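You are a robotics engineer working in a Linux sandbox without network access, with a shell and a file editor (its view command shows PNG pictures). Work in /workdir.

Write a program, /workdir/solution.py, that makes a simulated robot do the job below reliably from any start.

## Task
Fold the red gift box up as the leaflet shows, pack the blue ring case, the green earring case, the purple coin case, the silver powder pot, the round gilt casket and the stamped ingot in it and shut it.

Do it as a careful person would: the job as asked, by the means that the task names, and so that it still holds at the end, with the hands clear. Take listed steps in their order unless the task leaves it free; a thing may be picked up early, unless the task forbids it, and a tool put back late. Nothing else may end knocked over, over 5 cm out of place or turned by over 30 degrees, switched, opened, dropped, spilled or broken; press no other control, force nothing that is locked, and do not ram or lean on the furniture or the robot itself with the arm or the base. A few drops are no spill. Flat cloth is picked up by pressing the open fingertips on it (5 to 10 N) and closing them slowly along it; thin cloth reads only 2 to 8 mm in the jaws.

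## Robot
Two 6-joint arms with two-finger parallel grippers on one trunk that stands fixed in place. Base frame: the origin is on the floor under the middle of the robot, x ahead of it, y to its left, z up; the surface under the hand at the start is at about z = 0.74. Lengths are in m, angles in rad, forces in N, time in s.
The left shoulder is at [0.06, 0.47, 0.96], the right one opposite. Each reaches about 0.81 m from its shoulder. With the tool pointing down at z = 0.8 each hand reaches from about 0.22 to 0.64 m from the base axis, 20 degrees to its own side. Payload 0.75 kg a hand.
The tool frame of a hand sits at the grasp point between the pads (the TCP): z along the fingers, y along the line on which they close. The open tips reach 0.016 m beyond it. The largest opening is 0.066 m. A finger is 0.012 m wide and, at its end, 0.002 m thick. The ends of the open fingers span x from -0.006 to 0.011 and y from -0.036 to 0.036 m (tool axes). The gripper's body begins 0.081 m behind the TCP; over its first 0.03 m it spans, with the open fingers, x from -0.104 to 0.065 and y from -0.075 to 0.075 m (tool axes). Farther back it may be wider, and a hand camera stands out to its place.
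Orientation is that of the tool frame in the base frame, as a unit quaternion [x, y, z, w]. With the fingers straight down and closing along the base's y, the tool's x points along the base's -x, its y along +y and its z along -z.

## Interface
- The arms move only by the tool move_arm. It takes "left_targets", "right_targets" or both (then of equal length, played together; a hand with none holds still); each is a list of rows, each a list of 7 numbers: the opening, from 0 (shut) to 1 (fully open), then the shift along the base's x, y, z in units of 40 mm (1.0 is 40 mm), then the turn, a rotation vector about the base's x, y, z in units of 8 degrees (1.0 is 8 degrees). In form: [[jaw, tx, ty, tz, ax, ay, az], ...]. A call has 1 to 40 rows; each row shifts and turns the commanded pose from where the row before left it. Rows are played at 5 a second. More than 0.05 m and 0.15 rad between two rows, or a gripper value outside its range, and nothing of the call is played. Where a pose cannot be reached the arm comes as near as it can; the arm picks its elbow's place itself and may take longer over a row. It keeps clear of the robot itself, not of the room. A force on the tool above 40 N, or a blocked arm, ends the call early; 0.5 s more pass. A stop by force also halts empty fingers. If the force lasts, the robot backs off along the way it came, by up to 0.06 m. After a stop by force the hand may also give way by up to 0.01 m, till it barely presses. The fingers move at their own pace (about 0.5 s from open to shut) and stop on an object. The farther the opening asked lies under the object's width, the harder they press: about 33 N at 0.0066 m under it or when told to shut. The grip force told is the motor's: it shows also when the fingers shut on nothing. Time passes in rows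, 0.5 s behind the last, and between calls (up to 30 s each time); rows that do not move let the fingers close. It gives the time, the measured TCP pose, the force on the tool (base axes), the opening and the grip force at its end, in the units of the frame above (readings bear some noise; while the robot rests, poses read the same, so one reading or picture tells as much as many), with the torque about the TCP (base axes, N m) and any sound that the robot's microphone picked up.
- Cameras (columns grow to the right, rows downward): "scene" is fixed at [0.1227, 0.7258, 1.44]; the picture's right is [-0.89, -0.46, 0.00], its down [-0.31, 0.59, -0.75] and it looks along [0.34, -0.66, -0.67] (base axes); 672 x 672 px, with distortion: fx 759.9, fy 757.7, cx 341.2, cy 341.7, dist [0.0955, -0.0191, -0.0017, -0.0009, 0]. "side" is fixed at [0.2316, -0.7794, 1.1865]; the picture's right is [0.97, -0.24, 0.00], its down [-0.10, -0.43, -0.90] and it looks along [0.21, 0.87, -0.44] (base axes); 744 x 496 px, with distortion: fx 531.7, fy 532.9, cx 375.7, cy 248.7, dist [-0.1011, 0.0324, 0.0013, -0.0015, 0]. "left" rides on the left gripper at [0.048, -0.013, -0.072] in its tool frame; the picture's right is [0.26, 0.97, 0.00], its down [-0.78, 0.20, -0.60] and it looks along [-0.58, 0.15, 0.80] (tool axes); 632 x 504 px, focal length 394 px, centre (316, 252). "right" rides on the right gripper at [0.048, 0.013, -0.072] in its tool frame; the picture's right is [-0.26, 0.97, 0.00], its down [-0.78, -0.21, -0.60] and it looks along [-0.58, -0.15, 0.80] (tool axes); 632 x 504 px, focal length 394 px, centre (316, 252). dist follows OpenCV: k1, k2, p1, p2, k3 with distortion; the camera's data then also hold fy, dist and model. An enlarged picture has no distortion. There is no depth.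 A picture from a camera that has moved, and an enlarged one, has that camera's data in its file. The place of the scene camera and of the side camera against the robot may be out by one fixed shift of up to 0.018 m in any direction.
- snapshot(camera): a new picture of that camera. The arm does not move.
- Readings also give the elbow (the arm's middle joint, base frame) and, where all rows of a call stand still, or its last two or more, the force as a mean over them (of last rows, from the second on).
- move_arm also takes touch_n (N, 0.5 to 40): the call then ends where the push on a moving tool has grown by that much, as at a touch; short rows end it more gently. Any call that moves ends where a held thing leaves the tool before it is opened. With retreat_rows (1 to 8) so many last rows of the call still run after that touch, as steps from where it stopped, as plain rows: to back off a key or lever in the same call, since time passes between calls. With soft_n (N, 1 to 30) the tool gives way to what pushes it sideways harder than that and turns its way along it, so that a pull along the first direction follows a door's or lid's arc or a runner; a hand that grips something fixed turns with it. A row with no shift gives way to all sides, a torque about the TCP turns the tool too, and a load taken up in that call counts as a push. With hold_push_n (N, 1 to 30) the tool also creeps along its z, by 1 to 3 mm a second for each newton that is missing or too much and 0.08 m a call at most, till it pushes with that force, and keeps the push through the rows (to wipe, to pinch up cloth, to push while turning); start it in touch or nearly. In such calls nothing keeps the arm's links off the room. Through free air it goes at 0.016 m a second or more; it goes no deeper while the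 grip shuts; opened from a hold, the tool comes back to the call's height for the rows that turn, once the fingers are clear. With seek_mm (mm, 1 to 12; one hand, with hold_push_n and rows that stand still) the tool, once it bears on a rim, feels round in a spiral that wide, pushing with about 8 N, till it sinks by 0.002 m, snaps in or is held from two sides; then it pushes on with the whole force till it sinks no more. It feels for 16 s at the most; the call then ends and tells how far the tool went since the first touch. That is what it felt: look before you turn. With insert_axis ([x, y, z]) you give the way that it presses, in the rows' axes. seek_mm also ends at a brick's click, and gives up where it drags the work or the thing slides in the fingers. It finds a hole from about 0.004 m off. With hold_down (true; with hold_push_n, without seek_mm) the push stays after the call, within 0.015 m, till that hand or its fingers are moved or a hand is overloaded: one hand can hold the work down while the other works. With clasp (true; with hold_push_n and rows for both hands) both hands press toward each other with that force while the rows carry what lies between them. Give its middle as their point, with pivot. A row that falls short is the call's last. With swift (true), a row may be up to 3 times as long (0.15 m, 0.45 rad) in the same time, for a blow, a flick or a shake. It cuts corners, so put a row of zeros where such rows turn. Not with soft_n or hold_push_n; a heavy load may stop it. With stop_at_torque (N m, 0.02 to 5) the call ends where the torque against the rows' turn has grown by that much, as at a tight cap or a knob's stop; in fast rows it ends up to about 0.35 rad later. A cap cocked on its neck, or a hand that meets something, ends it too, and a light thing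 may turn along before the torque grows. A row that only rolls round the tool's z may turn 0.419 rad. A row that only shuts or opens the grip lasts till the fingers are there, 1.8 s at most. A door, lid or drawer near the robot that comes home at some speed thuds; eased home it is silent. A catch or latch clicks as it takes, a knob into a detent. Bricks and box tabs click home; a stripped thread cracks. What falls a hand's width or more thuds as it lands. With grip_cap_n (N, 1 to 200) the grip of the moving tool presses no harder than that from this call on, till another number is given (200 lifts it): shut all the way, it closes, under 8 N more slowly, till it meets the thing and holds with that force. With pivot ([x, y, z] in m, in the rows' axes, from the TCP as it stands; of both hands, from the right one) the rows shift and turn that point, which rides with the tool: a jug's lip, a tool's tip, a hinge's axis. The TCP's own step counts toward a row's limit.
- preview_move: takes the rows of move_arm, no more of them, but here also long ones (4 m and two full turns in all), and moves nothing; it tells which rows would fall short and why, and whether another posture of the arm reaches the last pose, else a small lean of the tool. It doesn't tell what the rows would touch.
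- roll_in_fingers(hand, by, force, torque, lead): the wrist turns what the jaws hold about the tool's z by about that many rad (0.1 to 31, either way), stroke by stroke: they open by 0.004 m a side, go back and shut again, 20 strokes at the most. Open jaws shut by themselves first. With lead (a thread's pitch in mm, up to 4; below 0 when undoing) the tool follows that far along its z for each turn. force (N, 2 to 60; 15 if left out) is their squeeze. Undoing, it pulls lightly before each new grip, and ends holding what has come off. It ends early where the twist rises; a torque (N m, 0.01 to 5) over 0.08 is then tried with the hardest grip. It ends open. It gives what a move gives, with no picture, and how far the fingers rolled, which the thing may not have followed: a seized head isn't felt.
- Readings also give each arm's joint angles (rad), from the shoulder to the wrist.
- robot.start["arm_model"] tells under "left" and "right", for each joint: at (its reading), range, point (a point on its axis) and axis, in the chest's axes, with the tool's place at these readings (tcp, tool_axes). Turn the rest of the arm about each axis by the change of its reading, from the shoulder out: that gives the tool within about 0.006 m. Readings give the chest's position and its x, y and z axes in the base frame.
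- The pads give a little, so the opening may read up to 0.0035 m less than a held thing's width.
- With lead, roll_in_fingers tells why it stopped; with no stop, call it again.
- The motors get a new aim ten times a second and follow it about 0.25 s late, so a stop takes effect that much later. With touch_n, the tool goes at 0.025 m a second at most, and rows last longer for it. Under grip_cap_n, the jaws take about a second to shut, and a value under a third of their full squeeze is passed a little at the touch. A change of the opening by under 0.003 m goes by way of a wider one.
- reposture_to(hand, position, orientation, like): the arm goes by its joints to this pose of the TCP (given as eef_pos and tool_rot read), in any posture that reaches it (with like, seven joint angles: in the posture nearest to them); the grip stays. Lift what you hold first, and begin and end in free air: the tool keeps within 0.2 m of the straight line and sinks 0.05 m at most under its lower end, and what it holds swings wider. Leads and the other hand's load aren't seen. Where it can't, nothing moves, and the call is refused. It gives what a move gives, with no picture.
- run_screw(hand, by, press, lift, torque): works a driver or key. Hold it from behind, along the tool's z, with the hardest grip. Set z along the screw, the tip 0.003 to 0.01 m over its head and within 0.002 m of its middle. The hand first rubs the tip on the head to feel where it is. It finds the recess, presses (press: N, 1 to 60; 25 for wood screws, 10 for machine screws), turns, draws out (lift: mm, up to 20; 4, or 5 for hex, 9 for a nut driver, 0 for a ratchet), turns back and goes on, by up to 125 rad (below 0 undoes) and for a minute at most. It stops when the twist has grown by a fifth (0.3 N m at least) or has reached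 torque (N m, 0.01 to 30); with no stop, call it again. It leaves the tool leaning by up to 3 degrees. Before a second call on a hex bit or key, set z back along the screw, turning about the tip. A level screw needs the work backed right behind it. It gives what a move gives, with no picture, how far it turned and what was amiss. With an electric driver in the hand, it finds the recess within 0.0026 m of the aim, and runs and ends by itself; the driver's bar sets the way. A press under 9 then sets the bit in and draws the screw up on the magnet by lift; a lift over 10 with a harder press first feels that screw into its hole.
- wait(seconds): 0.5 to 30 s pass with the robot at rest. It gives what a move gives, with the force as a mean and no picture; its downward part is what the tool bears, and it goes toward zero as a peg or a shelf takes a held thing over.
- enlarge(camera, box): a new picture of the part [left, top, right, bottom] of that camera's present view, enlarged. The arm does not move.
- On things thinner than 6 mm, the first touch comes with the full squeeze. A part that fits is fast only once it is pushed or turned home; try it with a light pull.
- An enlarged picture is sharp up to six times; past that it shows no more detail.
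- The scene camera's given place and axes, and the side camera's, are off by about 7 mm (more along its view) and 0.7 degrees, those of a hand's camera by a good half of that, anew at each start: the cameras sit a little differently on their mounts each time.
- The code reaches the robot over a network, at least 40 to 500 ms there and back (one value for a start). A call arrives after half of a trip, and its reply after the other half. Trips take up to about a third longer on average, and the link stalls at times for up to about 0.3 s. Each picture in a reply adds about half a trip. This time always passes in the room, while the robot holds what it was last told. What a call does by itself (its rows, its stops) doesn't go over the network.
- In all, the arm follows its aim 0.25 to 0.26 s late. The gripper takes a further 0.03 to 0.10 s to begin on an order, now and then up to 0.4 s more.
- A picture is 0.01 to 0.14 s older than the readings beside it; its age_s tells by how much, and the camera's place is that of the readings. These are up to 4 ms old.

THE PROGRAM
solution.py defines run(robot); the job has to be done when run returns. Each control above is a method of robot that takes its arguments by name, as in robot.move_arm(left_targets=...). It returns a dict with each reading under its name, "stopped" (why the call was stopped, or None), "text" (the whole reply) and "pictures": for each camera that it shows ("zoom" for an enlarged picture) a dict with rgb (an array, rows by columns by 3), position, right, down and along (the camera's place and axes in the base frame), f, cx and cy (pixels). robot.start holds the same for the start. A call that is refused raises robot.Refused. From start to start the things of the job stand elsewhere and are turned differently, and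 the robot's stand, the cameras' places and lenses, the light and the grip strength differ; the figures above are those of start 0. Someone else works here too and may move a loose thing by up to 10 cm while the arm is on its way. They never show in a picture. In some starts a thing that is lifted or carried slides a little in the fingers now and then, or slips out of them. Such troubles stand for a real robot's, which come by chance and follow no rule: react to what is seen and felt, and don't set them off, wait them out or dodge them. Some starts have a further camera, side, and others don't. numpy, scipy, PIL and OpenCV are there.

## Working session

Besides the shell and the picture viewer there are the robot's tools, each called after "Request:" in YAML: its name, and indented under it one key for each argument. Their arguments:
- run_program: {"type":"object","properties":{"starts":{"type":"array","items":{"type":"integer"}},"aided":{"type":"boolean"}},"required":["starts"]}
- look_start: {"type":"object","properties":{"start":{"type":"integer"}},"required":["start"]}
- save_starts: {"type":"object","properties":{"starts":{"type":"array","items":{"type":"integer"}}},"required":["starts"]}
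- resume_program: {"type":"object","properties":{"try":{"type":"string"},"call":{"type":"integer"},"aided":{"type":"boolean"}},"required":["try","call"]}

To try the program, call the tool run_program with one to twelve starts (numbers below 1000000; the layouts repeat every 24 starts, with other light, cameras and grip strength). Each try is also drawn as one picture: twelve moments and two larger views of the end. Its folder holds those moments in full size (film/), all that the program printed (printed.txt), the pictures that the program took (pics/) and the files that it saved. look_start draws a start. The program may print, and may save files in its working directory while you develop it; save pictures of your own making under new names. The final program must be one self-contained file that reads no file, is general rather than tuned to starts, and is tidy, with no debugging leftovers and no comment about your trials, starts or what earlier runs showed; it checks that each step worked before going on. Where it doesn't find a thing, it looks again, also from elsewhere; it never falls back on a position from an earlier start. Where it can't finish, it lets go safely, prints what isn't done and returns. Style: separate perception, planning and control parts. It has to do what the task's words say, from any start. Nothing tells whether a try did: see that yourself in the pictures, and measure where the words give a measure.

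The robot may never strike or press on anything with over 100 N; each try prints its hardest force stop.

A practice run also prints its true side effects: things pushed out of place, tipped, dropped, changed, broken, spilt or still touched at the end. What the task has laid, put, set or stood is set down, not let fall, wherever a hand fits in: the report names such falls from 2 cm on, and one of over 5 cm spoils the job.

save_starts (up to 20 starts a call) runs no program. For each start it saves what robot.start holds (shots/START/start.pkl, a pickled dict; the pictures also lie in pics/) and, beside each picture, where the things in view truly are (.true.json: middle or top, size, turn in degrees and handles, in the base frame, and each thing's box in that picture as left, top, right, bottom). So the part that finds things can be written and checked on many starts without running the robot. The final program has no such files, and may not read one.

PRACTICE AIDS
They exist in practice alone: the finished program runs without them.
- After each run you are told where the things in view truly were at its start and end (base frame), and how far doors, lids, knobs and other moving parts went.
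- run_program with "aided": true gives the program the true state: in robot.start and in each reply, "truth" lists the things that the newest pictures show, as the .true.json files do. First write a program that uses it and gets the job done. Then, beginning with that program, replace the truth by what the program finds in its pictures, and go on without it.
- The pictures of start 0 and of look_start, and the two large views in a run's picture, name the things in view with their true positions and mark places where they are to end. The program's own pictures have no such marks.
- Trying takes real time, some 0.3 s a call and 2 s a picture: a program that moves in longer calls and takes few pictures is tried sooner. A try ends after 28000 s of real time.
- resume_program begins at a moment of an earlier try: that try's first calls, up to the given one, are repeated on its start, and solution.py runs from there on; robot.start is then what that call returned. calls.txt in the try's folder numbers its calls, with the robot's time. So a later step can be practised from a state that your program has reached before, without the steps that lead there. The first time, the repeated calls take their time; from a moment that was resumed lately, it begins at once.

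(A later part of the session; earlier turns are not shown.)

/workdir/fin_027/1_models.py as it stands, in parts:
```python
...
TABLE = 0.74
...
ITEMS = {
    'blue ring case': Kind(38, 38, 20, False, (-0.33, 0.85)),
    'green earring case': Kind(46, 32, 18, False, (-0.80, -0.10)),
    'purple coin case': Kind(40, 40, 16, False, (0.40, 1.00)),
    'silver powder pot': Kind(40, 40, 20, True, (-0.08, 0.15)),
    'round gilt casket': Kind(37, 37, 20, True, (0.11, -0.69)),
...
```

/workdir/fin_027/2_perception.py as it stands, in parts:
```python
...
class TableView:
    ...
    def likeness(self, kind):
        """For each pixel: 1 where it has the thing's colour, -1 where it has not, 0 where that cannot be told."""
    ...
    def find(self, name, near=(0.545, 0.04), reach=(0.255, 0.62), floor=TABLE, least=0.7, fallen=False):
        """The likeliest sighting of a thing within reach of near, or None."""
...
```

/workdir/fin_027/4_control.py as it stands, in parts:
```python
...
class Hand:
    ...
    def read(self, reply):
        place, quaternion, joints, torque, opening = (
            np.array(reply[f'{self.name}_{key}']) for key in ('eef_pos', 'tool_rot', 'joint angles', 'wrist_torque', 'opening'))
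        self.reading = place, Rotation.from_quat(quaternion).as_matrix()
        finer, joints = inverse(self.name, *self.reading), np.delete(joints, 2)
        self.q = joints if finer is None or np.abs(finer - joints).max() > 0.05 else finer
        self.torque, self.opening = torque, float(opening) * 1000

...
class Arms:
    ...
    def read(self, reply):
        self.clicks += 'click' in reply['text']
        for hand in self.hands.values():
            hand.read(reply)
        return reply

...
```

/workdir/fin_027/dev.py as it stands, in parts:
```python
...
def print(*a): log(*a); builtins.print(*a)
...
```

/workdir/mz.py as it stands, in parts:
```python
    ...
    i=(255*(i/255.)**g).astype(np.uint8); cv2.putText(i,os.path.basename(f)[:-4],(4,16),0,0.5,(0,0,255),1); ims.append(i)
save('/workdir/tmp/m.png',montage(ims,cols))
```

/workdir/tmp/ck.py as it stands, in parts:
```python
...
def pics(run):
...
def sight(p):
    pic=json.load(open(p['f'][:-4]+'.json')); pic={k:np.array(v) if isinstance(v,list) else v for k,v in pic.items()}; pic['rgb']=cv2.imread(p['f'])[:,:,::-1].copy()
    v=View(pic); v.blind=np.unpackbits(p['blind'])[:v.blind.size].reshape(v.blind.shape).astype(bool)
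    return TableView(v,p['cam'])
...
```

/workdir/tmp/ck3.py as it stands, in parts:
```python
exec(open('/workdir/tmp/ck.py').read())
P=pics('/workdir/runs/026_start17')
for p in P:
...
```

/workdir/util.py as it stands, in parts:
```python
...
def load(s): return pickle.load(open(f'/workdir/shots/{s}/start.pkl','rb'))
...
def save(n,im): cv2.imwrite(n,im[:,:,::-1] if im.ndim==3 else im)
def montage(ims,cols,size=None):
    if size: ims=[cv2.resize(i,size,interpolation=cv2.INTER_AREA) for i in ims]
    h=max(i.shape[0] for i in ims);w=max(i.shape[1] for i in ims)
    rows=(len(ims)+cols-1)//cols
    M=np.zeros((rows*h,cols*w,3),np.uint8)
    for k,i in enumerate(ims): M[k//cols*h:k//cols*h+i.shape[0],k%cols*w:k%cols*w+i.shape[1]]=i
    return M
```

```bash
cd /workdir; f=runs/027_start31/log.txt; n=$(grep -n "== pack silver" $f | head -1 | cut -d: -f1); sed -n "$n,$((n+45))p" $f | sed -e 's/|.*//' | cut -c1-190; cat runs/027_start31/printed.txt | tail; echo; grep -A12 "== pack round" runs/027_start37/log.txt | sed -e 's/|.*//' | cut -c1-190
```

```text
== pack silver powder pot t=1193
== shift_thing silver powder pot left [0.538 0.376 0.740] c75 l0 g66.0 -> [0.358 0.010 0.743] c0 true[0.541 0.375 0.750] yaw177.0 t=1202
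#513 shift_thing:2107 l at[130 392 5] e[-1.4 0.9 -0.8] F[-3 0 5] o37.8 
#514 shift_thing:2109 l at[130 392 33] e[-1.4 0.3 -2.9] F[-0 1 -6] o37.8 
#516   TEXT stopped in row 1 (left hand): the held thing left the tool; the commanded pose is now the measured one
#517 shift_thing:2112 l at[-50 26 22] e[-0.4 0.5 12.8] F[-7 11 12] o0.0 
#518 shift_thing:2120 l at[-47 25 87] e[3.7 -1.9 5.7] F[1 -1 -6] o48.1 
   arrived False [0.341 0.007 0.753]
== find_again ('silver powder pot', [array([0.539, 0.376]), array([0.3575, 0.0098])]) t=1219
#520 find_again:2195 l at[66 473 129] e[0.8 -0.5 8.6] F[-10 1 -0] o65.8 
== find_again ('silver powder pot', [array([0.338, 0.006])]) t=1242
== find_again ('silver powder pot', [array([0.338, 0.006])]) t=1253
== withdraw  t=1258
#534 withdraw:2303 l at[-52 125 177] e[2.6 -1.6 0.4] F[0 -2 -5] o65.8 
#537 withdraw:2303 r at[-87 -347 257] e[1.3 0.3 -1.0] F[1 1 -4] o65.9 
TROUBLE the silver powder pot cannot be brought into the box
#540 look locate:1612 l ok 188/217 m10,1 0.9s B[0.4072 -0.0156 -0.1] front=93 top=87 inner=92 flap=56 s+=90 fe+=87 be+=87 w+=98 s-=88 fe-=87 be-=88 w-=90 
== pack silver powder pot t=1284
== find_again ('silver powder pot', [array([0.339, 0.007])]) t=1291
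== find_again ('silver powder pot', [array([0.339, 0.007])]) t=1308
== find_again ('silver powder pot', [array([0.339, 0.006])]) t=1334
== find_again ('silver powder pot', [array([0.338, 0.007])]) t=1351
== find_again ('silver powder pot', [array([0.339, 0.006])]) t=1376
== shift_thing silver powder pot right [0.340 0.007 0.743] c75 l16 g52 -> [0.357 0.010 0.743] c-0 true[0.341 0.007 0.753] yaw106.0 t=1403
#577 shift_thing:2107 r at[-70 23 13] e[-2.4 0.3 3.7] F[-2 -4 10] o38.7 
#578 shift_thing:2109 r at[-68 23 62] e[-1.0 0.4 -3.7] F[2 2 -7] o38.7 
#580 shift_thing:2112 r at[-52 24 12] e[-2.1 -2.3 3.4] F[-6 -9 11] o38.7 
#581 shift_thing:2120 r at[-51 7 70] e[1.0 -0.1 0.4] F[8 11 -4] o47.5 
   arrived True [0.355 0.006 0.753]
#583 look pack:2270 r FAIL 72/80 m42,0 0.5s B[0.4072 -0.0156 -0.1] front=93 top=87 inner=92 flap=56 s+=90 fe+=87 be+=87 w+=98 s-=88 fe-=87 be-=88 w-=90 
#583 look pack:2270 r FAIL 73/82 m42,0 0.3s B[0.4072 -0.0156 -0.1] front=92 top=87 inner=92 flap=56 s+=90 fe+=87 be+=87 w+=98 s-=88 fe-=87 be-=88 w-=90 
== pack round gilt casket t=1420
== shift_thing round gilt casket right [0.317 -0.285 0.740] c0 l0 g66.0 -> [0.357 -0.039 0.743] c180 true[0.318 -0.286 0.750] yaw-151.0 t=1425
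#587 shift_thing:2107 r at[-90 -270 6] e[0.3 -0.9 -0.2] F[0 -1 4] o35.3 
#588 shift_thing:2109 r at[-88 -270 37] e[2.0 -0.6 1.3] F[0 0 -7] o35.3 
#590 shift_thing:2112 r at[-52 -24 9] e[-1.5 -0.7 -0.0] F[4 4 12] o35.3 
#591 shift_thing:2120 r at[-52 -24 66] e[-0.3 -0.4 -2.8] F[0 1 -5] o45.1 
   arrived True [0.358 -0.041 0.753]
#593 look pack:2270 r ok 147/156 m19,0 0.6s B[0.4047 -0.0176 -0.6] front=93 top=87 inner=92 flap=56 s+=90 fe+=87 be+=87 w+=98 s-=88 fe-=87 be-=88 w-=91 
== pack stamped ingot t=1444
== shift_thing stamped ingot right [0.638 -0.408 0.740] c129 l0 g66.0 -> [0.404 -0.038 0.743] c179 true[0.638 -0.411 0.748] yaw-142.0 t=1450
#597 shift_thing:2107 r at[238 -387 9] e[0.1 1.4 2.8] F[-2 -0 6] o23.8 
#598 shift_thing:2109 r at[235 -387 27] e[-2.7 1.2 -8.6] F[4 -1 -9] o23.8 
#600 shift_thing:2112 r at[-0 -21 12] e[-0.4 -0.8 2.5] F[1 0 11] o23.8 
#601 shift_thing:2120 r at[-1 -21 68] e[-0.6 -0.4 -3.8] F[1 2 -6] o31.8 
   arrived True [0.406 -0.041 0.751]
TROUBLE the silver powder pot cannot be brought into the box
The box is folded, packed and shut.

== pack round gilt casket t=1111
== shift_thing round gilt casket right [0.704 -0.326 0.740] c315 l32 g66.0 -> [0.590 -0.330 0.740] c0 true[0.707 -0.326 0.750] yaw128.0 t=1124
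#493 shift_thing:2107 r at[297 -311 11] e[4.8 1.4 5.1] F[-3 -1 5] o34.3 
#494 shift_thing:2109 r at[290 -311 29] e[-1.6 1.1 -7.2] F[14 1 -7] o34.3 
#496 shift_thing:2112 r at[182 -315 10] e[3.9 0.2 4.3] F[-13 0 9] o34.3 
#497 shift_thing:2120 r at[184 -348 63] e[2.8 -0.3 1.7] F[13 -0 -5] o44.7 
   arrived True [0.598 -0.332 0.750]
== shift_thing round gilt casket right [0.595 -0.332 0.740] c45 l-4 g66.0 -> [0.360 -0.040 0.743] c180 true[0.598 -0.332 0.750] yaw173.0 t=1142
#501 shift_thing:2107 r at[183 -318 5] e[0.0 -0.4 -0.8] F[0 -1 4] o34.7 
#502 shift_thing:2109 r at[184 -317 33] e[0.8 0.7 -3.0] F[6 2 -6] o34.7 
#504 shift_thing:2112 r at[-52 -24 6] e[-1.9 -1.4 -3.4] F[2 2 7] o34.7 
#505 shift_thing:2120 r at[-49 -29 62] e[2.7 -0.5 -3.2] F[3 4 -6] o44.6 
   arrived True [0.361 -0.043 0.753]
```

```bash
cd /workdir; cat tmp/ck.py; grep -n "class TableView" -A150 fin/2_perception.py | cut -d- -f2- | cut -c1-200
```

```text
exec(open('/workdir/tmp/nl.py').read())
import pickle,re,json,os
def pics(run):
    out=[]
    with open(run+'/pics.pkl','rb') as f:
        while True:
            try: out.append(pickle.load(f))
            except EOFError: break
    fs=sorted((f for f in glob.glob(run+'/pics/*.png') if f.endswith(('left.png','right.png')) and not os.path.basename(f).startswith('000')),key=lambda f:int(os.path.basename(f).split('_')[0]))
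    assert len(fs)==len(out),(len(fs),len(out))
    for p,f in zip(out,fs): p['f']=f
    return out
def sight(p):
    pic=json.load(open(p['f'][:-4]+'.json')); pic={k:np.array(v) if isinstance(v,list) else v for k,v in pic.items()}; pic['rgb']=cv2.imread(p['f'])[:,:,::-1].copy()
    v=View(pic); v.blind=np.unpackbits(p['blind'])[:v.blind.size].reshape(v.blind.shape).astype(bool)
    return TableView(v,p['cam'])
def true_items(k):
    out={}
    for f in glob.glob(f'/workdir/shots/{k}/pics/*.true.json'):
        for t in json.load(open(f))['things']:
            if t['name'] in ITEMS: out[t['name']]=t
    return out
455:class TableView:
    """A picture's colours as tints against the wood of the table."""

    def __init__(self, view, camera):
        self.view, self.camera = view, camera
        logs = np.log(cv2.GaussianBlur(view.rgb.astype(np.float32), (0, 0), 0.8) + 4)
        colour = np.dstack([logs[..., 0] - logs[..., 1], logs[..., 2] - logs[..., 1], logs[..., 1]])
        self.glare = view.rgb[..., 0] >= 253
        woody = (np.abs(colour[..., 0] - 0.12) < 0.15) & (np.abs(colour[..., 1] + 0.33) < 0.2) & ~view.blind & ~self.glare
        ground = plane_grid(np.arange(0.3, 0.75, 0.004), np.arange(-0.5, 0.55, 0.004), TABLE)
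        samples, seen = view.flat(np.dstack([colour, woody]), ground, camera)
        samples = samples[seen & (samples[..., 3] > 0.99)]
        colour = colour - (np.median(samples[:, :3], 0) if len(samples) > 50 else [0.12, -0.28, 5.15])
        self.tint, self.shade = colour[..., :2], colour[..., 2]
        self.wood = (np.linalg.norm(self.tint, axis=-1) < 0.085) & (self.shade > -0.6) | self.glare & (self.tint[..., 0] < 0.2)

    def likeness(self, kind):
        """For each pixel: 1 where it has the thing's colour, -1 where it has not, 0 where that cannot be told."""
        size = np.linalg.norm(kind.tint)
        along = self.tint @ kind.tint / size
        fits = np.abs(self.tint @ [-kind.tint[1], kind.tint[0]]) / size < 0.06 + 0.4 * along
        pale = size < 0.3
        if pale:
            fits &= (self.shade > -0.6) & (along < 0.5) & ~self.view.blind
        like = np.where(fits, np.clip(4 * along / size - 2, -1, 1), -1)
        hidden = self.view.blind & (like < 0) & (self.shade < -0.8)
        like = np.where(hidden | self.glare & pale, 0, like)
        blobs = cv2.findContours((like > 0).astype(np.uint8), cv2.RETR_EXTERNAL, cv2.CHAIN_APPROX_SIMPLE)[0]
        solid = [blob[:, 0] for blob in blobs if cv2.contourArea(blob) > 100 + 0.55 * cv2.contourArea(cv2.convexHull(blob))]
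        highlight = (filled(like.shape, solid) > 0) & (self.glare if pale else self.shade > -0.25)
        return np.where(highlight, 1, like).astype(np.float32)

    def fit(self, name, kind, like, near, floor):
        """The best place of a thing within 2 cm of near, on a millimetre grid. Its top must show its colour; its sides may."""
        reach, half = 20, 48
        steps = np.arange(-reach - half, reach + half + 1) / 1000
        middle = np.r_[near, floor + kind.rim]
        ground = self.wood | self.view.red | (np.linalg.norm(self.tint, axis=-1) < 0.15) & (like < 0) & (self.shade > -0.9)
        layers, seen = self.view.flat(np.dstack([like, ground]), plane_grid(near[0] + steps, near[1] + steps, middle[2]), self.camera)
        evidence, ground = layers[..., 0] * seen, layers[..., 1] * seen
        eye, fits = self.camera[1] - middle, []
        for yaw in np.radians([0] if kind.round else np.arange(0, 90 if kind.length == kind.width else 180, 3)):
            lid = footprint(kind, yaw, -1.0)
            foot = eye[:2] + (lid - eye[:2]) * eye[2] / (eye[2] + 0.9 * kind.rim)
            top, whole = (filled((2 * half + 1,) * 2, [corners[:, ::-1] * 1000 + half]) for corners in (lid, np.vstack([lid, foot])))
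            scores = cv2.matchTemplate(evidence, top, cv2.TM_CCORR) + cv2.matchTemplate(evidence.clip(0), whole - top, cv2.TM_CCORR)
            scores = cv2.GaussianBlur(scores, (0, 0), 0.8)
            fits.append((scores.max(), np.unravel_index(scores.argmax(), scores.shape), yaw, top, whole))
        _, (i, j), yaw, top, whole = max(fits, key=lambda f: f[0])
        evidence, ground = (layer[i:i + 2 * half + 1, j:j + 2 * half + 1] for layer in (evidence, ground))
        rim = cv2.dilate(whole, cv2.getStructuringElement(cv2.MORPH_ELLIPSE, (17, 17))) > whole
        quality = (np.sum(evidence * top) - evidence[rim].clip(0).sum()) / top.sum() - max(0, 0.6 - ground[rim].mean())
        return Sighting(name, near + (np.array([i, j]) - reach) / 1000, yaw, quality)

    def find(self, name, near=(0.545, 0.04), reach=(0.255, 0.62), floor=TABLE, least=0.7, fallen=False):
        """The likeliest sighting of a thing within reach of near, or None."""
        kind = ITEMS[name]
        like = self.likeness(kind)
        xs, ys = (np.arange(middle - span, middle + span, 0.003) for middle, span in zip(near, reach))
        grid = plane_grid(xs, ys, floor + RIM)
        evidence = np.prod(self.view.flat(np.clip(like, 0, 1), grid, self.camera), axis=0).astype(np.float32)
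        blobs = cv2.GaussianBlur(evidence, (0, 0), 3.5) - cv2.GaussianBlur(evidence, (0, 0), 11)
        steep = np.linalg.norm(grid[..., :2] - self.camera[1][:2], axis=-1) < 1.6 * (self.camera[1][2] - TABLE)
        peaks = np.argwhere((blobs == cv2.dilate(blobs, np.ones((13, 13)))) & (blobs > 0.25) & steep)
        shapes = [(other, shape) for other, shape in ITEMS.items() if shape.tint == kind.tint]
        if fallen and name in TIPPED:
            shapes.append((name, TIPPED[name]))
        found = [max((self.fit(*shape, like, grid[i, j, :2], floor) for shape in shapes), key=lambda s: s.quality)
                 for i, j in sorted(peaks, key=lambda peak: -blobs[tuple(peak)])[:4]]
        return max((s for s in found if s.name == name and s.quality > least), key=lambda s: s.quality, default=None)

    def cover(self, name, at, floor):
        """The share of a thing's place that shows something other than red card."""
        kind = ITEMS[name]
        offsets = np.linspace(-1, 1, 9) * kind.width / 3000
        grid = plane_grid(at[0] + offsets, at[1] + offsets, floor + kind.height / 1000)
        values, seen = self.view.flat(self.view.evidence(), grid, self.camera)
        return np.sum(seen & (values < 0)) / max(1, np.sum(seen & (values != 0)))

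    def step_up(self, ground):
        """For a grid on the table's plane: how much it looks like an edge with wood beyond it, in +x."""
        colour, seen = self.view.flat(np.dstack([self.view.rgb, self.view.red]), ground, self.camera)
        logs, seen = np.log(colour[..., :3] + 8), seen & (colour[..., 3] < 0.1)
        near, far = logs[:-6], logs[6:]
        wood = (far[..., 0] - far[..., 2] > 0.12) & (far[..., 1] > np.log(75))
        return np.pad(np.clip((far - near) @ [2, 0.5, -1.5], 0, 0.6) * wood * seen[:-6] * seen[6:], ((3, 3), (0, 0)))


class Table:
    """What is known of the table: its near edge, where it is bare, and where the things to pack lie."""
    CELL = 0.005
    GRID = plane_grid(np.arange(0.2, 0.85, CELL), np.arange(-0.6, 0.65, CELL), TABLE)

    def __init__(self):
        self.items, self.fallen = {}, set()
        self.votes = np.zeros(self.GRID.shape[:2])
        self.strip = plane_grid(np.arange(0.235, 0.385, 0.001), np.arange(-0.46, 0.46, 0.004), TABLE)
        self.steps = np.zeros(len(self.strip))

    @property
    def edge(self):
        return self.strip[np.convolve(self.steps, np.ones(5), 'same').argmax(), 0, 0]

    def take(self, sight, names):
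        """Takes in a picture, looking for these things."""
        self.steps += sight.step_up(self.strip).sum(1)
        wood = np.where(sight.view.blind | sight.glare, 0, np.where(sight.wood, 1, -0.5))
        self.votes += np.prod(sight.view.flat(wood, self.GRID, sight.camera), axis=0)
        for name in names:
            found = sight.find(name, fallen=name in self.fallen)
            if found is None:
                continue
            rivals = [s for s in self.items.values() if s.name == name or np.linalg.norm(s.at - found.at) < 0.025]
            if all(found.quality > s.quality for s in rivals):
                self.items = {s.name: s for s in self.items.values() if all(s is not rival for rival in rivals)}
                self.items[name] = found

    def cells(self, points):
        """The grid's (row, column) under these points."""
        cells = np.round((points[:, :2] - self.GRID[0, 0, :2]) / self.CELL).astype(int)
        return tuple(np.clip(cells, 0, np.array(self.votes.shape) - 1).T)

    def room(self):
        """For each cell of the grid: how far the bare wood reaches round it."""
        bare = cv2.medianBlur((self.votes > 0).astype(np.uint8), 5) & (self.GRID[..., 0] > self.edge)
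        return cv2.distanceTransform(bare, cv2.DIST_L2, 5) * self.CELL

    def clutter(self):
        """The cells at the back of the table where something wide stands, which may be tall."""
        return grown(~grown(self.room() > 0, 13), 15) & (self.GRID[..., 0] > 0.6)
```

```bash
cd /workdir; python3 - <<'E'
import pickle
for r,lo,hi in (('027_start21',585,612),('027_start31',518,578)):
    f=open(f'runs/{r}/pics.pkl','rb')
    while True:
        try: p=pickle.load(f)
        except EOFError: break
        if lo<=p['n']<=hi: print(r,p['n'],p['h'],p['by'],end=' | ')
    print()
E
ls runs/027_start21/pics | tail -32 | tr '\n' ' '; ls runs/027_start31/pics | tail -48 | tr '\n' ' '
```

```text
027_start21 587 right sight:1590 | 027_start21 589 right sight:1590 | 027_start21 591 right sight:1590 | 027_start21 593 right sight:1590 | 027_start21 595 right sight:1590 | 027_start21 597 right sight:1590 | 027_start21 599 right sight:1590 | 027_start21 601 right sight:1590 | 027_start21 603 right sight:1590 | 027_start21 605 right sight:1590 | 027_start21 607 right sight:1590 | 027_start21 609 right sight:1590 | 
027_start31 521 left sight:1590 | 027_start31 523 left sight:1590 | 027_start31 525 left sight:1590 | 027_start31 527 left sight:1590 | 027_start31 529 left sight:1590 | 027_start31 531 left sight:1590 | 027_start31 533 left sight:1590 | 027_start31 540 left locate:1611 | 027_start31 543 right sight:1590 | 027_start31 546 left sight:1590 | 027_start31 548 left sight:1590 | 027_start31 550 left sight:1590 | 027_start31 553 right sight:1590 | 027_start31 555 right sight:1590 | 027_start31 558 left sight:1590 | 027_start31 560 left sight:1590 | 027_start31 562 left sight:1590 | 027_start31 565 right sight:1590 | 027_start31 567 right sight:1590 | 027_start31 570 left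 sight:1590 | 027_start31 573 right sight:1590 | 027_start31 575 right sight:1590 | 
677_right.json 677_right.png 679_left.json 679_left.png 680_right.json 680_right.png 683_right.json 683_right.png 686_right.json 686_right.png 688_right.json 688_right.png 690_right.json 690_right.png 692_right.json 692_right.png 694_right.json 694_right.png 696_right.json 696_right.png 698_right.json 698_right.png 700_right.json 700_right.png 702_right.json 702_right.png 704_right.json 704_right.png 710_zoom.json 710_zoom.png 711_zoom.json 711_zoom.png 631_right.json 631_right.png 640_right.json 640_right.png 642_right.json 642_right.png 650_right.json 650_right.png 652_right.json 652_right.png 660_right.json 660_right.png 663_right.json 663_right.png 668_left.json 668_left.png 674_zoom.json 674_zoom.png 698_zoom.json 698_zoom.png 702_zoom.json 702_zoom.png 703_zoom.json 703_zoom.png 705_right.json 705_right.png 708_right.json 708_right.png 727_zoom.json 727_zoom.png 735_zoom.json 735_zoom.png 753_zoom.json 753_zoom.png 760_zoom.json 760_zoom.png 766_zoom.json 766_zoom.png 771_zoom.json 771_zoom.png 772_zoom.json 772_zoom.png 774_right.json 774_right.png 777_zoom.json 777_zoom.png 778_zoom.json 778_zoom.png 
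```

```bash
cd /workdir; cat tmp/nl.py; cat > tmp/a28.py <<'E'
exec(open('/workdir/tmp/ck.py').read())
from util import montage,save
ims=[]
for run,ns,name,at,floor in (('027_start21',(587,589,591),'stamped ingot',(0.724,-0.222),TABLE),('027_start31',(523,525,527,529,531,533,548,555,575),'silver powder pot',(0.339,0.007),TABLE+.003)):
    for p in pics('/workdir/runs/'+run):
        if p['n'] in ns:
            s=sight(p); f=s.find(name,at,(0.06,0.06),floor,-5,False)
            print(run,p['n'],f and (np.round(f.at,3),round(np.degrees(f.yaw)),round(f.quality,2)), np.round(p['cam'][1],3))
            im=s.view.rgb.copy(); like=s.likeness(ITEMS[name]); 
            cs=cv2.findContours((like>0).astype(np.uint8),cv2.RETR_LIST,cv2.CHAIN_APPROX_NONE)[0]; cv2.drawContours(im,cs,-1,(0,255,0),1)
            cv2.putText(im,str(p['n']),(5,25),0,1,(0,0,255),2); ims.append(cv2.resize(im,None,fx=.66,fy=.66,interpolation=cv2.INTER_AREA))
save('/workdir/tmp/m.png',montage(ims,4))
E
export OMP_NUM_THREADS=1 OPENBLAS_NUM_THREADS=1; PYTHONPATH=. python3 tmp/a28.py
```

```text
# new library, offline
import sys,glob; sys.path[:0]=['/workdir','/workdir/tmp']
for f in sorted(glob.glob('/workdir/fin/[1-9]_*.py')): exec(compile(open(f).read(),f,'exec'))
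from util import load,truth,loadpic,save,montage
np.set_printoptions(precision=3,suppress=True,linewidth=200)
def old_est(d):
    E=Estimate(); E.x=d['x'].copy(); E.cov=d['P'].copy(); E.posture=dict(d['last']); E.fingers_seen=set(d['fingers']); E.box_seen=dict(d['views']); E.doubt=np.array(d['loose']); return E
NEW={'fear+':'front ear+','fear-':'front ear-','bear+':'back ear+','bear-':'back ear-'}
def overlay(v,cam,ang):
    im=v.rgb.copy(); im[v.blind]=im[v.blind]//2+np.array([0,0,90],np.uint8)
    for p in outline(v,cam,panel_poses(ang))[1]: cv2.circle(im,tuple(np.round(p*16).astype(int).tolist()),20,(0,255,255),-1,cv2.LINE_AA,4)
    return imTraceback (most recent call last):
  File "/workdir/tmp/a28.py", line 1, in <module>
    exec(open('/workdir/tmp/ck.py').read())
    ~~~~^^^^^^^^^^^^^^^^^^^^^^^^^^^^^^^^^^^
  File "<string>", line 1, in <module>
  File "<string>", line 3, in <module>
  File "/workdir/fin/1_models.py", line 14, in <module>
    import cv2
ModuleNotFoundError: No module named 'cv2'
```

View /workdir/tmp/m.png

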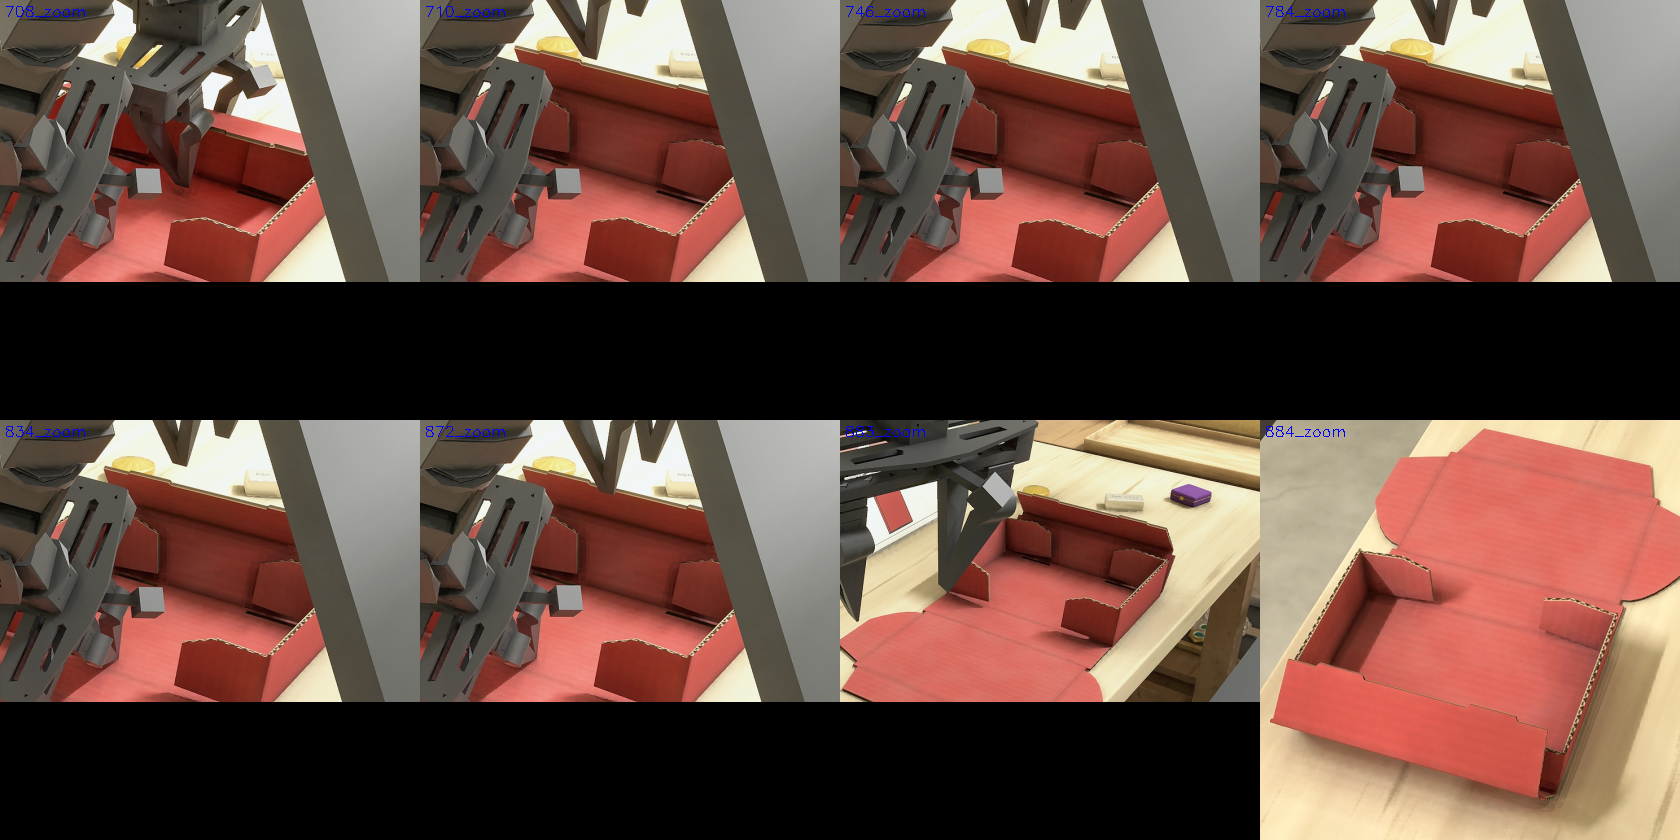

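```bash
cd /workdir; export OMP_NUM_THREADS=1 OPENBLAS_NUM_THREADS=1; python3 tmp/a28.py
```

```text
027_start21 587 None [ 0.349 -0.086  0.925]
027_start21 589 None [ 0.622 -0.308  0.807]
027_start21 591 (array([ 0.724, -0.222]), 45, np.float32(0.91)) [ 0.583 -0.366  0.952]
027_start31 523 None [0.469 0.237 0.953]
027_start31 525 (array([0.339, 0.009]), 0, np.float32(0.79)) [0.381 0.163 0.952]
027_start31 527 (array([0.34 , 0.006]), 0, np.float32(0.45)) [ 0.421 -0.006  0.874]
027_start31 529 (array([0.339, 0.009]), 0, np.float32(0.78)) [0.366 0.155 0.954]
027_start31 531 (array([0.34 , 0.006]), 0, np.float32(0.44)) [ 0.42  -0.007  0.879]
027_start31 533 (array([0.339, 0.009]), 0, np.float32(0.78)) [0.363 0.155 0.956]
027_start31 548 (array([0.34 , 0.006]), 0, np.float32(0.46)) [ 0.419 -0.005  0.879]
027_start31 555 (array([0.341, 0.004]), 0, np.float32(0.33)) [ 0.405 -0.043  0.873]
027_start31 575 (array([0.34 , 0.007]), 0, np.float32(0.67)) [0.334 0.021 0.897]
```

View /workdir/tmp/m.png

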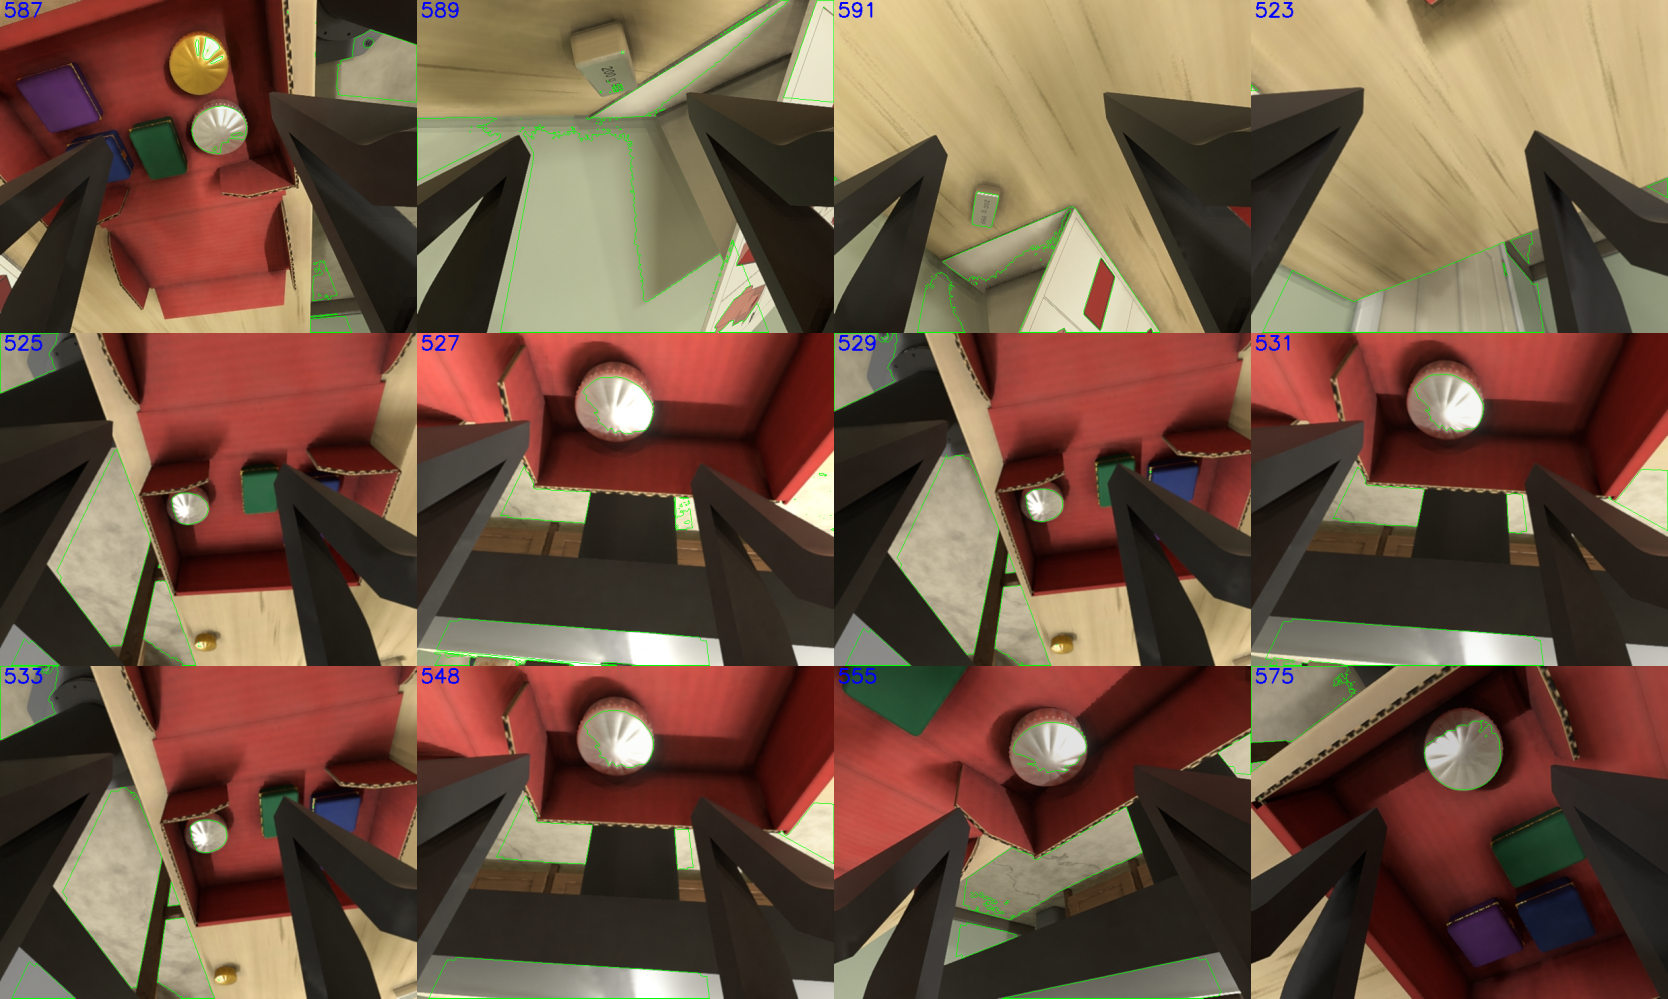

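```bash
cd /workdir; for s in 17 22 25 27 28 30 31 34 36 37; do f=runs/027_start$s/log.txt; echo == $s; grep "tuck_flap:" $f | grep " r at" | tail -3 | sed -e 's/ s[+-]=[0-9]*//g; s/ [bf]e[+-]=[0-9]*//g; s/ front=[0-9]*//; s/ top=[0-9]*//; s/ inner=[0-9]*//; s/tuck_flap:[0-9]* r//' | cut -c1-150; grep "look" $f | tail -1 | sed -e 's/ s[+-]=[0-9]*//g; s/ [bf]e[+-]=[0-9]*//g; s/ front=[0-9]*//g; s/ top=[0-9]*//g; s/ inner=[0-9]*//g; s/.*B\[0.[0-9]\{4\}[^]]*\]/  look/' | cut -c1-120; done
```

```text
== 17
#657  at[-1 -69 43] e[-0.7 -1.7 -1.7] F[7 7 0] o62.4 | back=87 lid=93 flap=87 B[0.412 -0.002 0.741],0,t0
#658  at[0 -65 46] e[0.3 1.9 1.4] F[1 0 -5] o62.3 | back=87 lid=93 flap=87 B[0.412 -0.002 0.741],0,t0
#659  at[1 -64 47] e[0.4 1.1 1.8] F[2 1 -4] o62.3 | back=87 lid=93 flap=87 B[0.412 -0.002 0.741],0,t0
  look back=89 lid=91 flap=52 w+=98 w-=90 | w-=90 lid=93 flap=87 B[0.412 -0.002 0.741],0,t0
== 22
#647  at[2 -67 47] e[2.1 0.7 2.8] F[3 2 5] o62.5 | back=87 lid=90 flap=89 B[0.411 -0.009 0.741],0,t0
#648  at[1 -67 47] e[1.2 -0.1 2.7] F[-7 -8 1] o62.6 | back=87 lid=90 flap=89 B[0.411 -0.009 0.741],0,t0
#649  at[1 -66 48] e[0.1 1.3 0.8] F[-0 -1 2] o62.6 | back=87 lid=90 flap=89 B[0.411 -0.009 0.741],0,t0
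  look back=89 lid=89 flap=52 w+=97 w-=93 | w-=92 lid=90 flap=89 B[0.411 -0.009 0.741],0,t0
== 25
#610  at[4 -66 45] e[-0.9 1.8 0.5] F[2 2 -4] o62.5 | back=87 lid=92 flap=87 B[0.407 -0.016 0.741],-1,t0
#611  at[4 -67 46] e[-0.9 0.5 0.7] F[1 1 -1] o62.5 | back=87 lid=92 flap=87 B[0.407 -0.016 0.741],-1,t0
#612  at[4 -67 46] e[0.1 -0.5 0.1] F[4 4 -2] o62.5 | back=87 lid=92 flap=87 B[0.407 -0.016 0.741],-1,t0
  look back=89 lid=91 flap=52 w+=97 w-=93 | w-=92 lid=92 flap=87 B[0.407 -0.016 0.741],-1,t0
== 27
#628  at[-3 -68 45] e[-3.3 -0.5 0.7] F[-9 -8 3] o61.6 | back=87 lid=92 flap=88 B[0.414 -0.022 0.741],0,t0
#629  at[-1 -67 44] e[-1.0 0.5 0.1] F[-7 -7 4] o61.7 | back=87 lid=92 flap=88 B[0.414 -0.022 0.741],0,t0
#630  at[1 -67 44] e[1.6 -0.1 -0.1] F[-6 -6 2] o61.7 | back=87 lid=92 flap=87 B[0.414 -0.022 0.741],0,t0
  look back=89 lid=90 flap=52 w+=97 w-=94 | w-=94 lid=92 flap=87 B[0.414 -0.022 0.741],0,t0
== 28
#630  at[-1 -66 44] e[-0.8 1.1 0.1] F[-4 -4 -1] o62.1 | back=87 lid=93 flap=87 B[0.414 -0.003 0.741],1,t0
#631  at[1 -68 45] e[1.4 -0.5 0.6] F[9 7 -2] o62.1 | back=87 lid=93 flap=87 B[0.414 -0.003 0.741],1,t0
#632  at[3 -66 46] e[1.7 2.0 1.2] F[6 5 -5] o62.1 | back=87 lid=93 flap=87 B[0.414 -0.003 0.741],1,t0
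  look back=89 lid=91 flap=52 w+=97 w-=90 | w-=90 lid=93 flap=87 B[0.414 -0.003 0.741],1,t0
== 30
#658  at[-3 -68 47] e[-3.2 -0.4 -0.7] F[1 1 6] o62.4 | back=87 lid=91 flap=89 B[0.410 -0.012 0.741],0,t0
#659  at[0 -67 44] e[0.0 0.2 -0.4] F[-10 -9 5] o61.9 | back=87 lid=92 flap=87 B[0.410 -0.012 0.741],0,t0
#660  at[2 -67 44] e[2.2 0.2 -0.4] F[-7 -6 2] o62.4 | back=87 lid=92 flap=87 B[0.410 -0.012 0.741],0,t0
  look back=89 lid=91 flap=52 w+=97 w-=92 | w-=92 lid=92 flap=87 B[0.410 -0.012 0.741],0,t0
== 31
#704  at[2 -67 45] e[1.7 -0.1 0.5] F[-7 -8 4] o61.3 | back=87 lid=92 flap=88 B[0.409 -0.022 0.741],-1,t0
#705  at[1 -67 44] e[1.0 0.3 -0.3] F[8 8 -2] o61.3 | back=87 lid=92 flap=87 B[0.409 -0.022 0.741],-1,t0
#706  at[-0 -68 44] e[-1.1 -0.7 -0.3] F[7 7 -4] o61.4 | back=87 lid=93 flap=87 B[0.409 -0.022 0.741],-1,t0
  look back=89 lid=91 flap=52 w+=98 w-=91 | w-=90 lid=93 flap=87 B[0.409 -0.022 0.741],-1,t0
== 34
#629  at[-3 -65 43] e[-3.2 2.1 -0.8] F[2 2 -6] o62.3 | back=87 lid=92 flap=87 B[0.395 -0.024 0.741],0,t0
#630  at[-0 -68 44] e[-0.4 -0.4 -0.6] F[2 2 -6] o62.3 | back=87 lid=92 flap=87 B[0.395 -0.024 0.741],0,t0
#631  at[0 -67 45] e[0.9 0.3 1.5] F[2 2 -5] o62.3 | back=87 lid=92 flap=87 B[0.395 -0.024 0.741],0,t0
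  look back=90 lid=90 flap=52 w+=98 w-=91 | w-=91 lid=92 flap=87 B[0.395 -0.024 0.741],0,t0
== 36
#654  at[0 -69 43] e[0.4 -1.3 -1.7] F[6 4 3] o61.8 | back=88 lid=92 flap=87 B[0.417 -0.010 0.741],0,t0
#655  at[-3 -67 44] e[-2.7 -0.1 0.2] F[-6 -5 -1] o61.7 | back=87 lid=93 flap=87 B[0.417 -0.010 0.741],0,t0
#656  at[-3 -67 45] e[0.2 0.7 0.8] F[-4 -4 0] o61.7 | back=87 lid=93 flap=87 B[0.417 -0.010 0.741],0,t0
  look back=89 lid=91 flap=52 w+=98 w-=92 | w-=92 lid=93 flap=87 B[0.417 -0.010 0.741],0,t0
== 37
#617  at[-1 -70 42] e[-0.8 -2.8 -2.6] F[9 8 -4] o61.6 | back=87 lid=94 flap=86 B[0.412 -0.020 0.741],0,t0
#618  at[0 -64 48] e[0.1 3.4 3.6] F[0 -0 -4] o61.5 | back=87 lid=94 flap=86 B[0.412 -0.020 0.741],0,t0
#619  at[1 -63 49] e[0.6 0.6 0.6] F[4 3 -3] o61.5 | back=87 lid=94 flap=86 B[0.412 -0.020 0.741],0,t0
  look back=90 lid=90 flap=52 w+=97 w-=92 | w-=92 lid=94 flap=86 B[0.412 -0.020 0.741],0,t0
```

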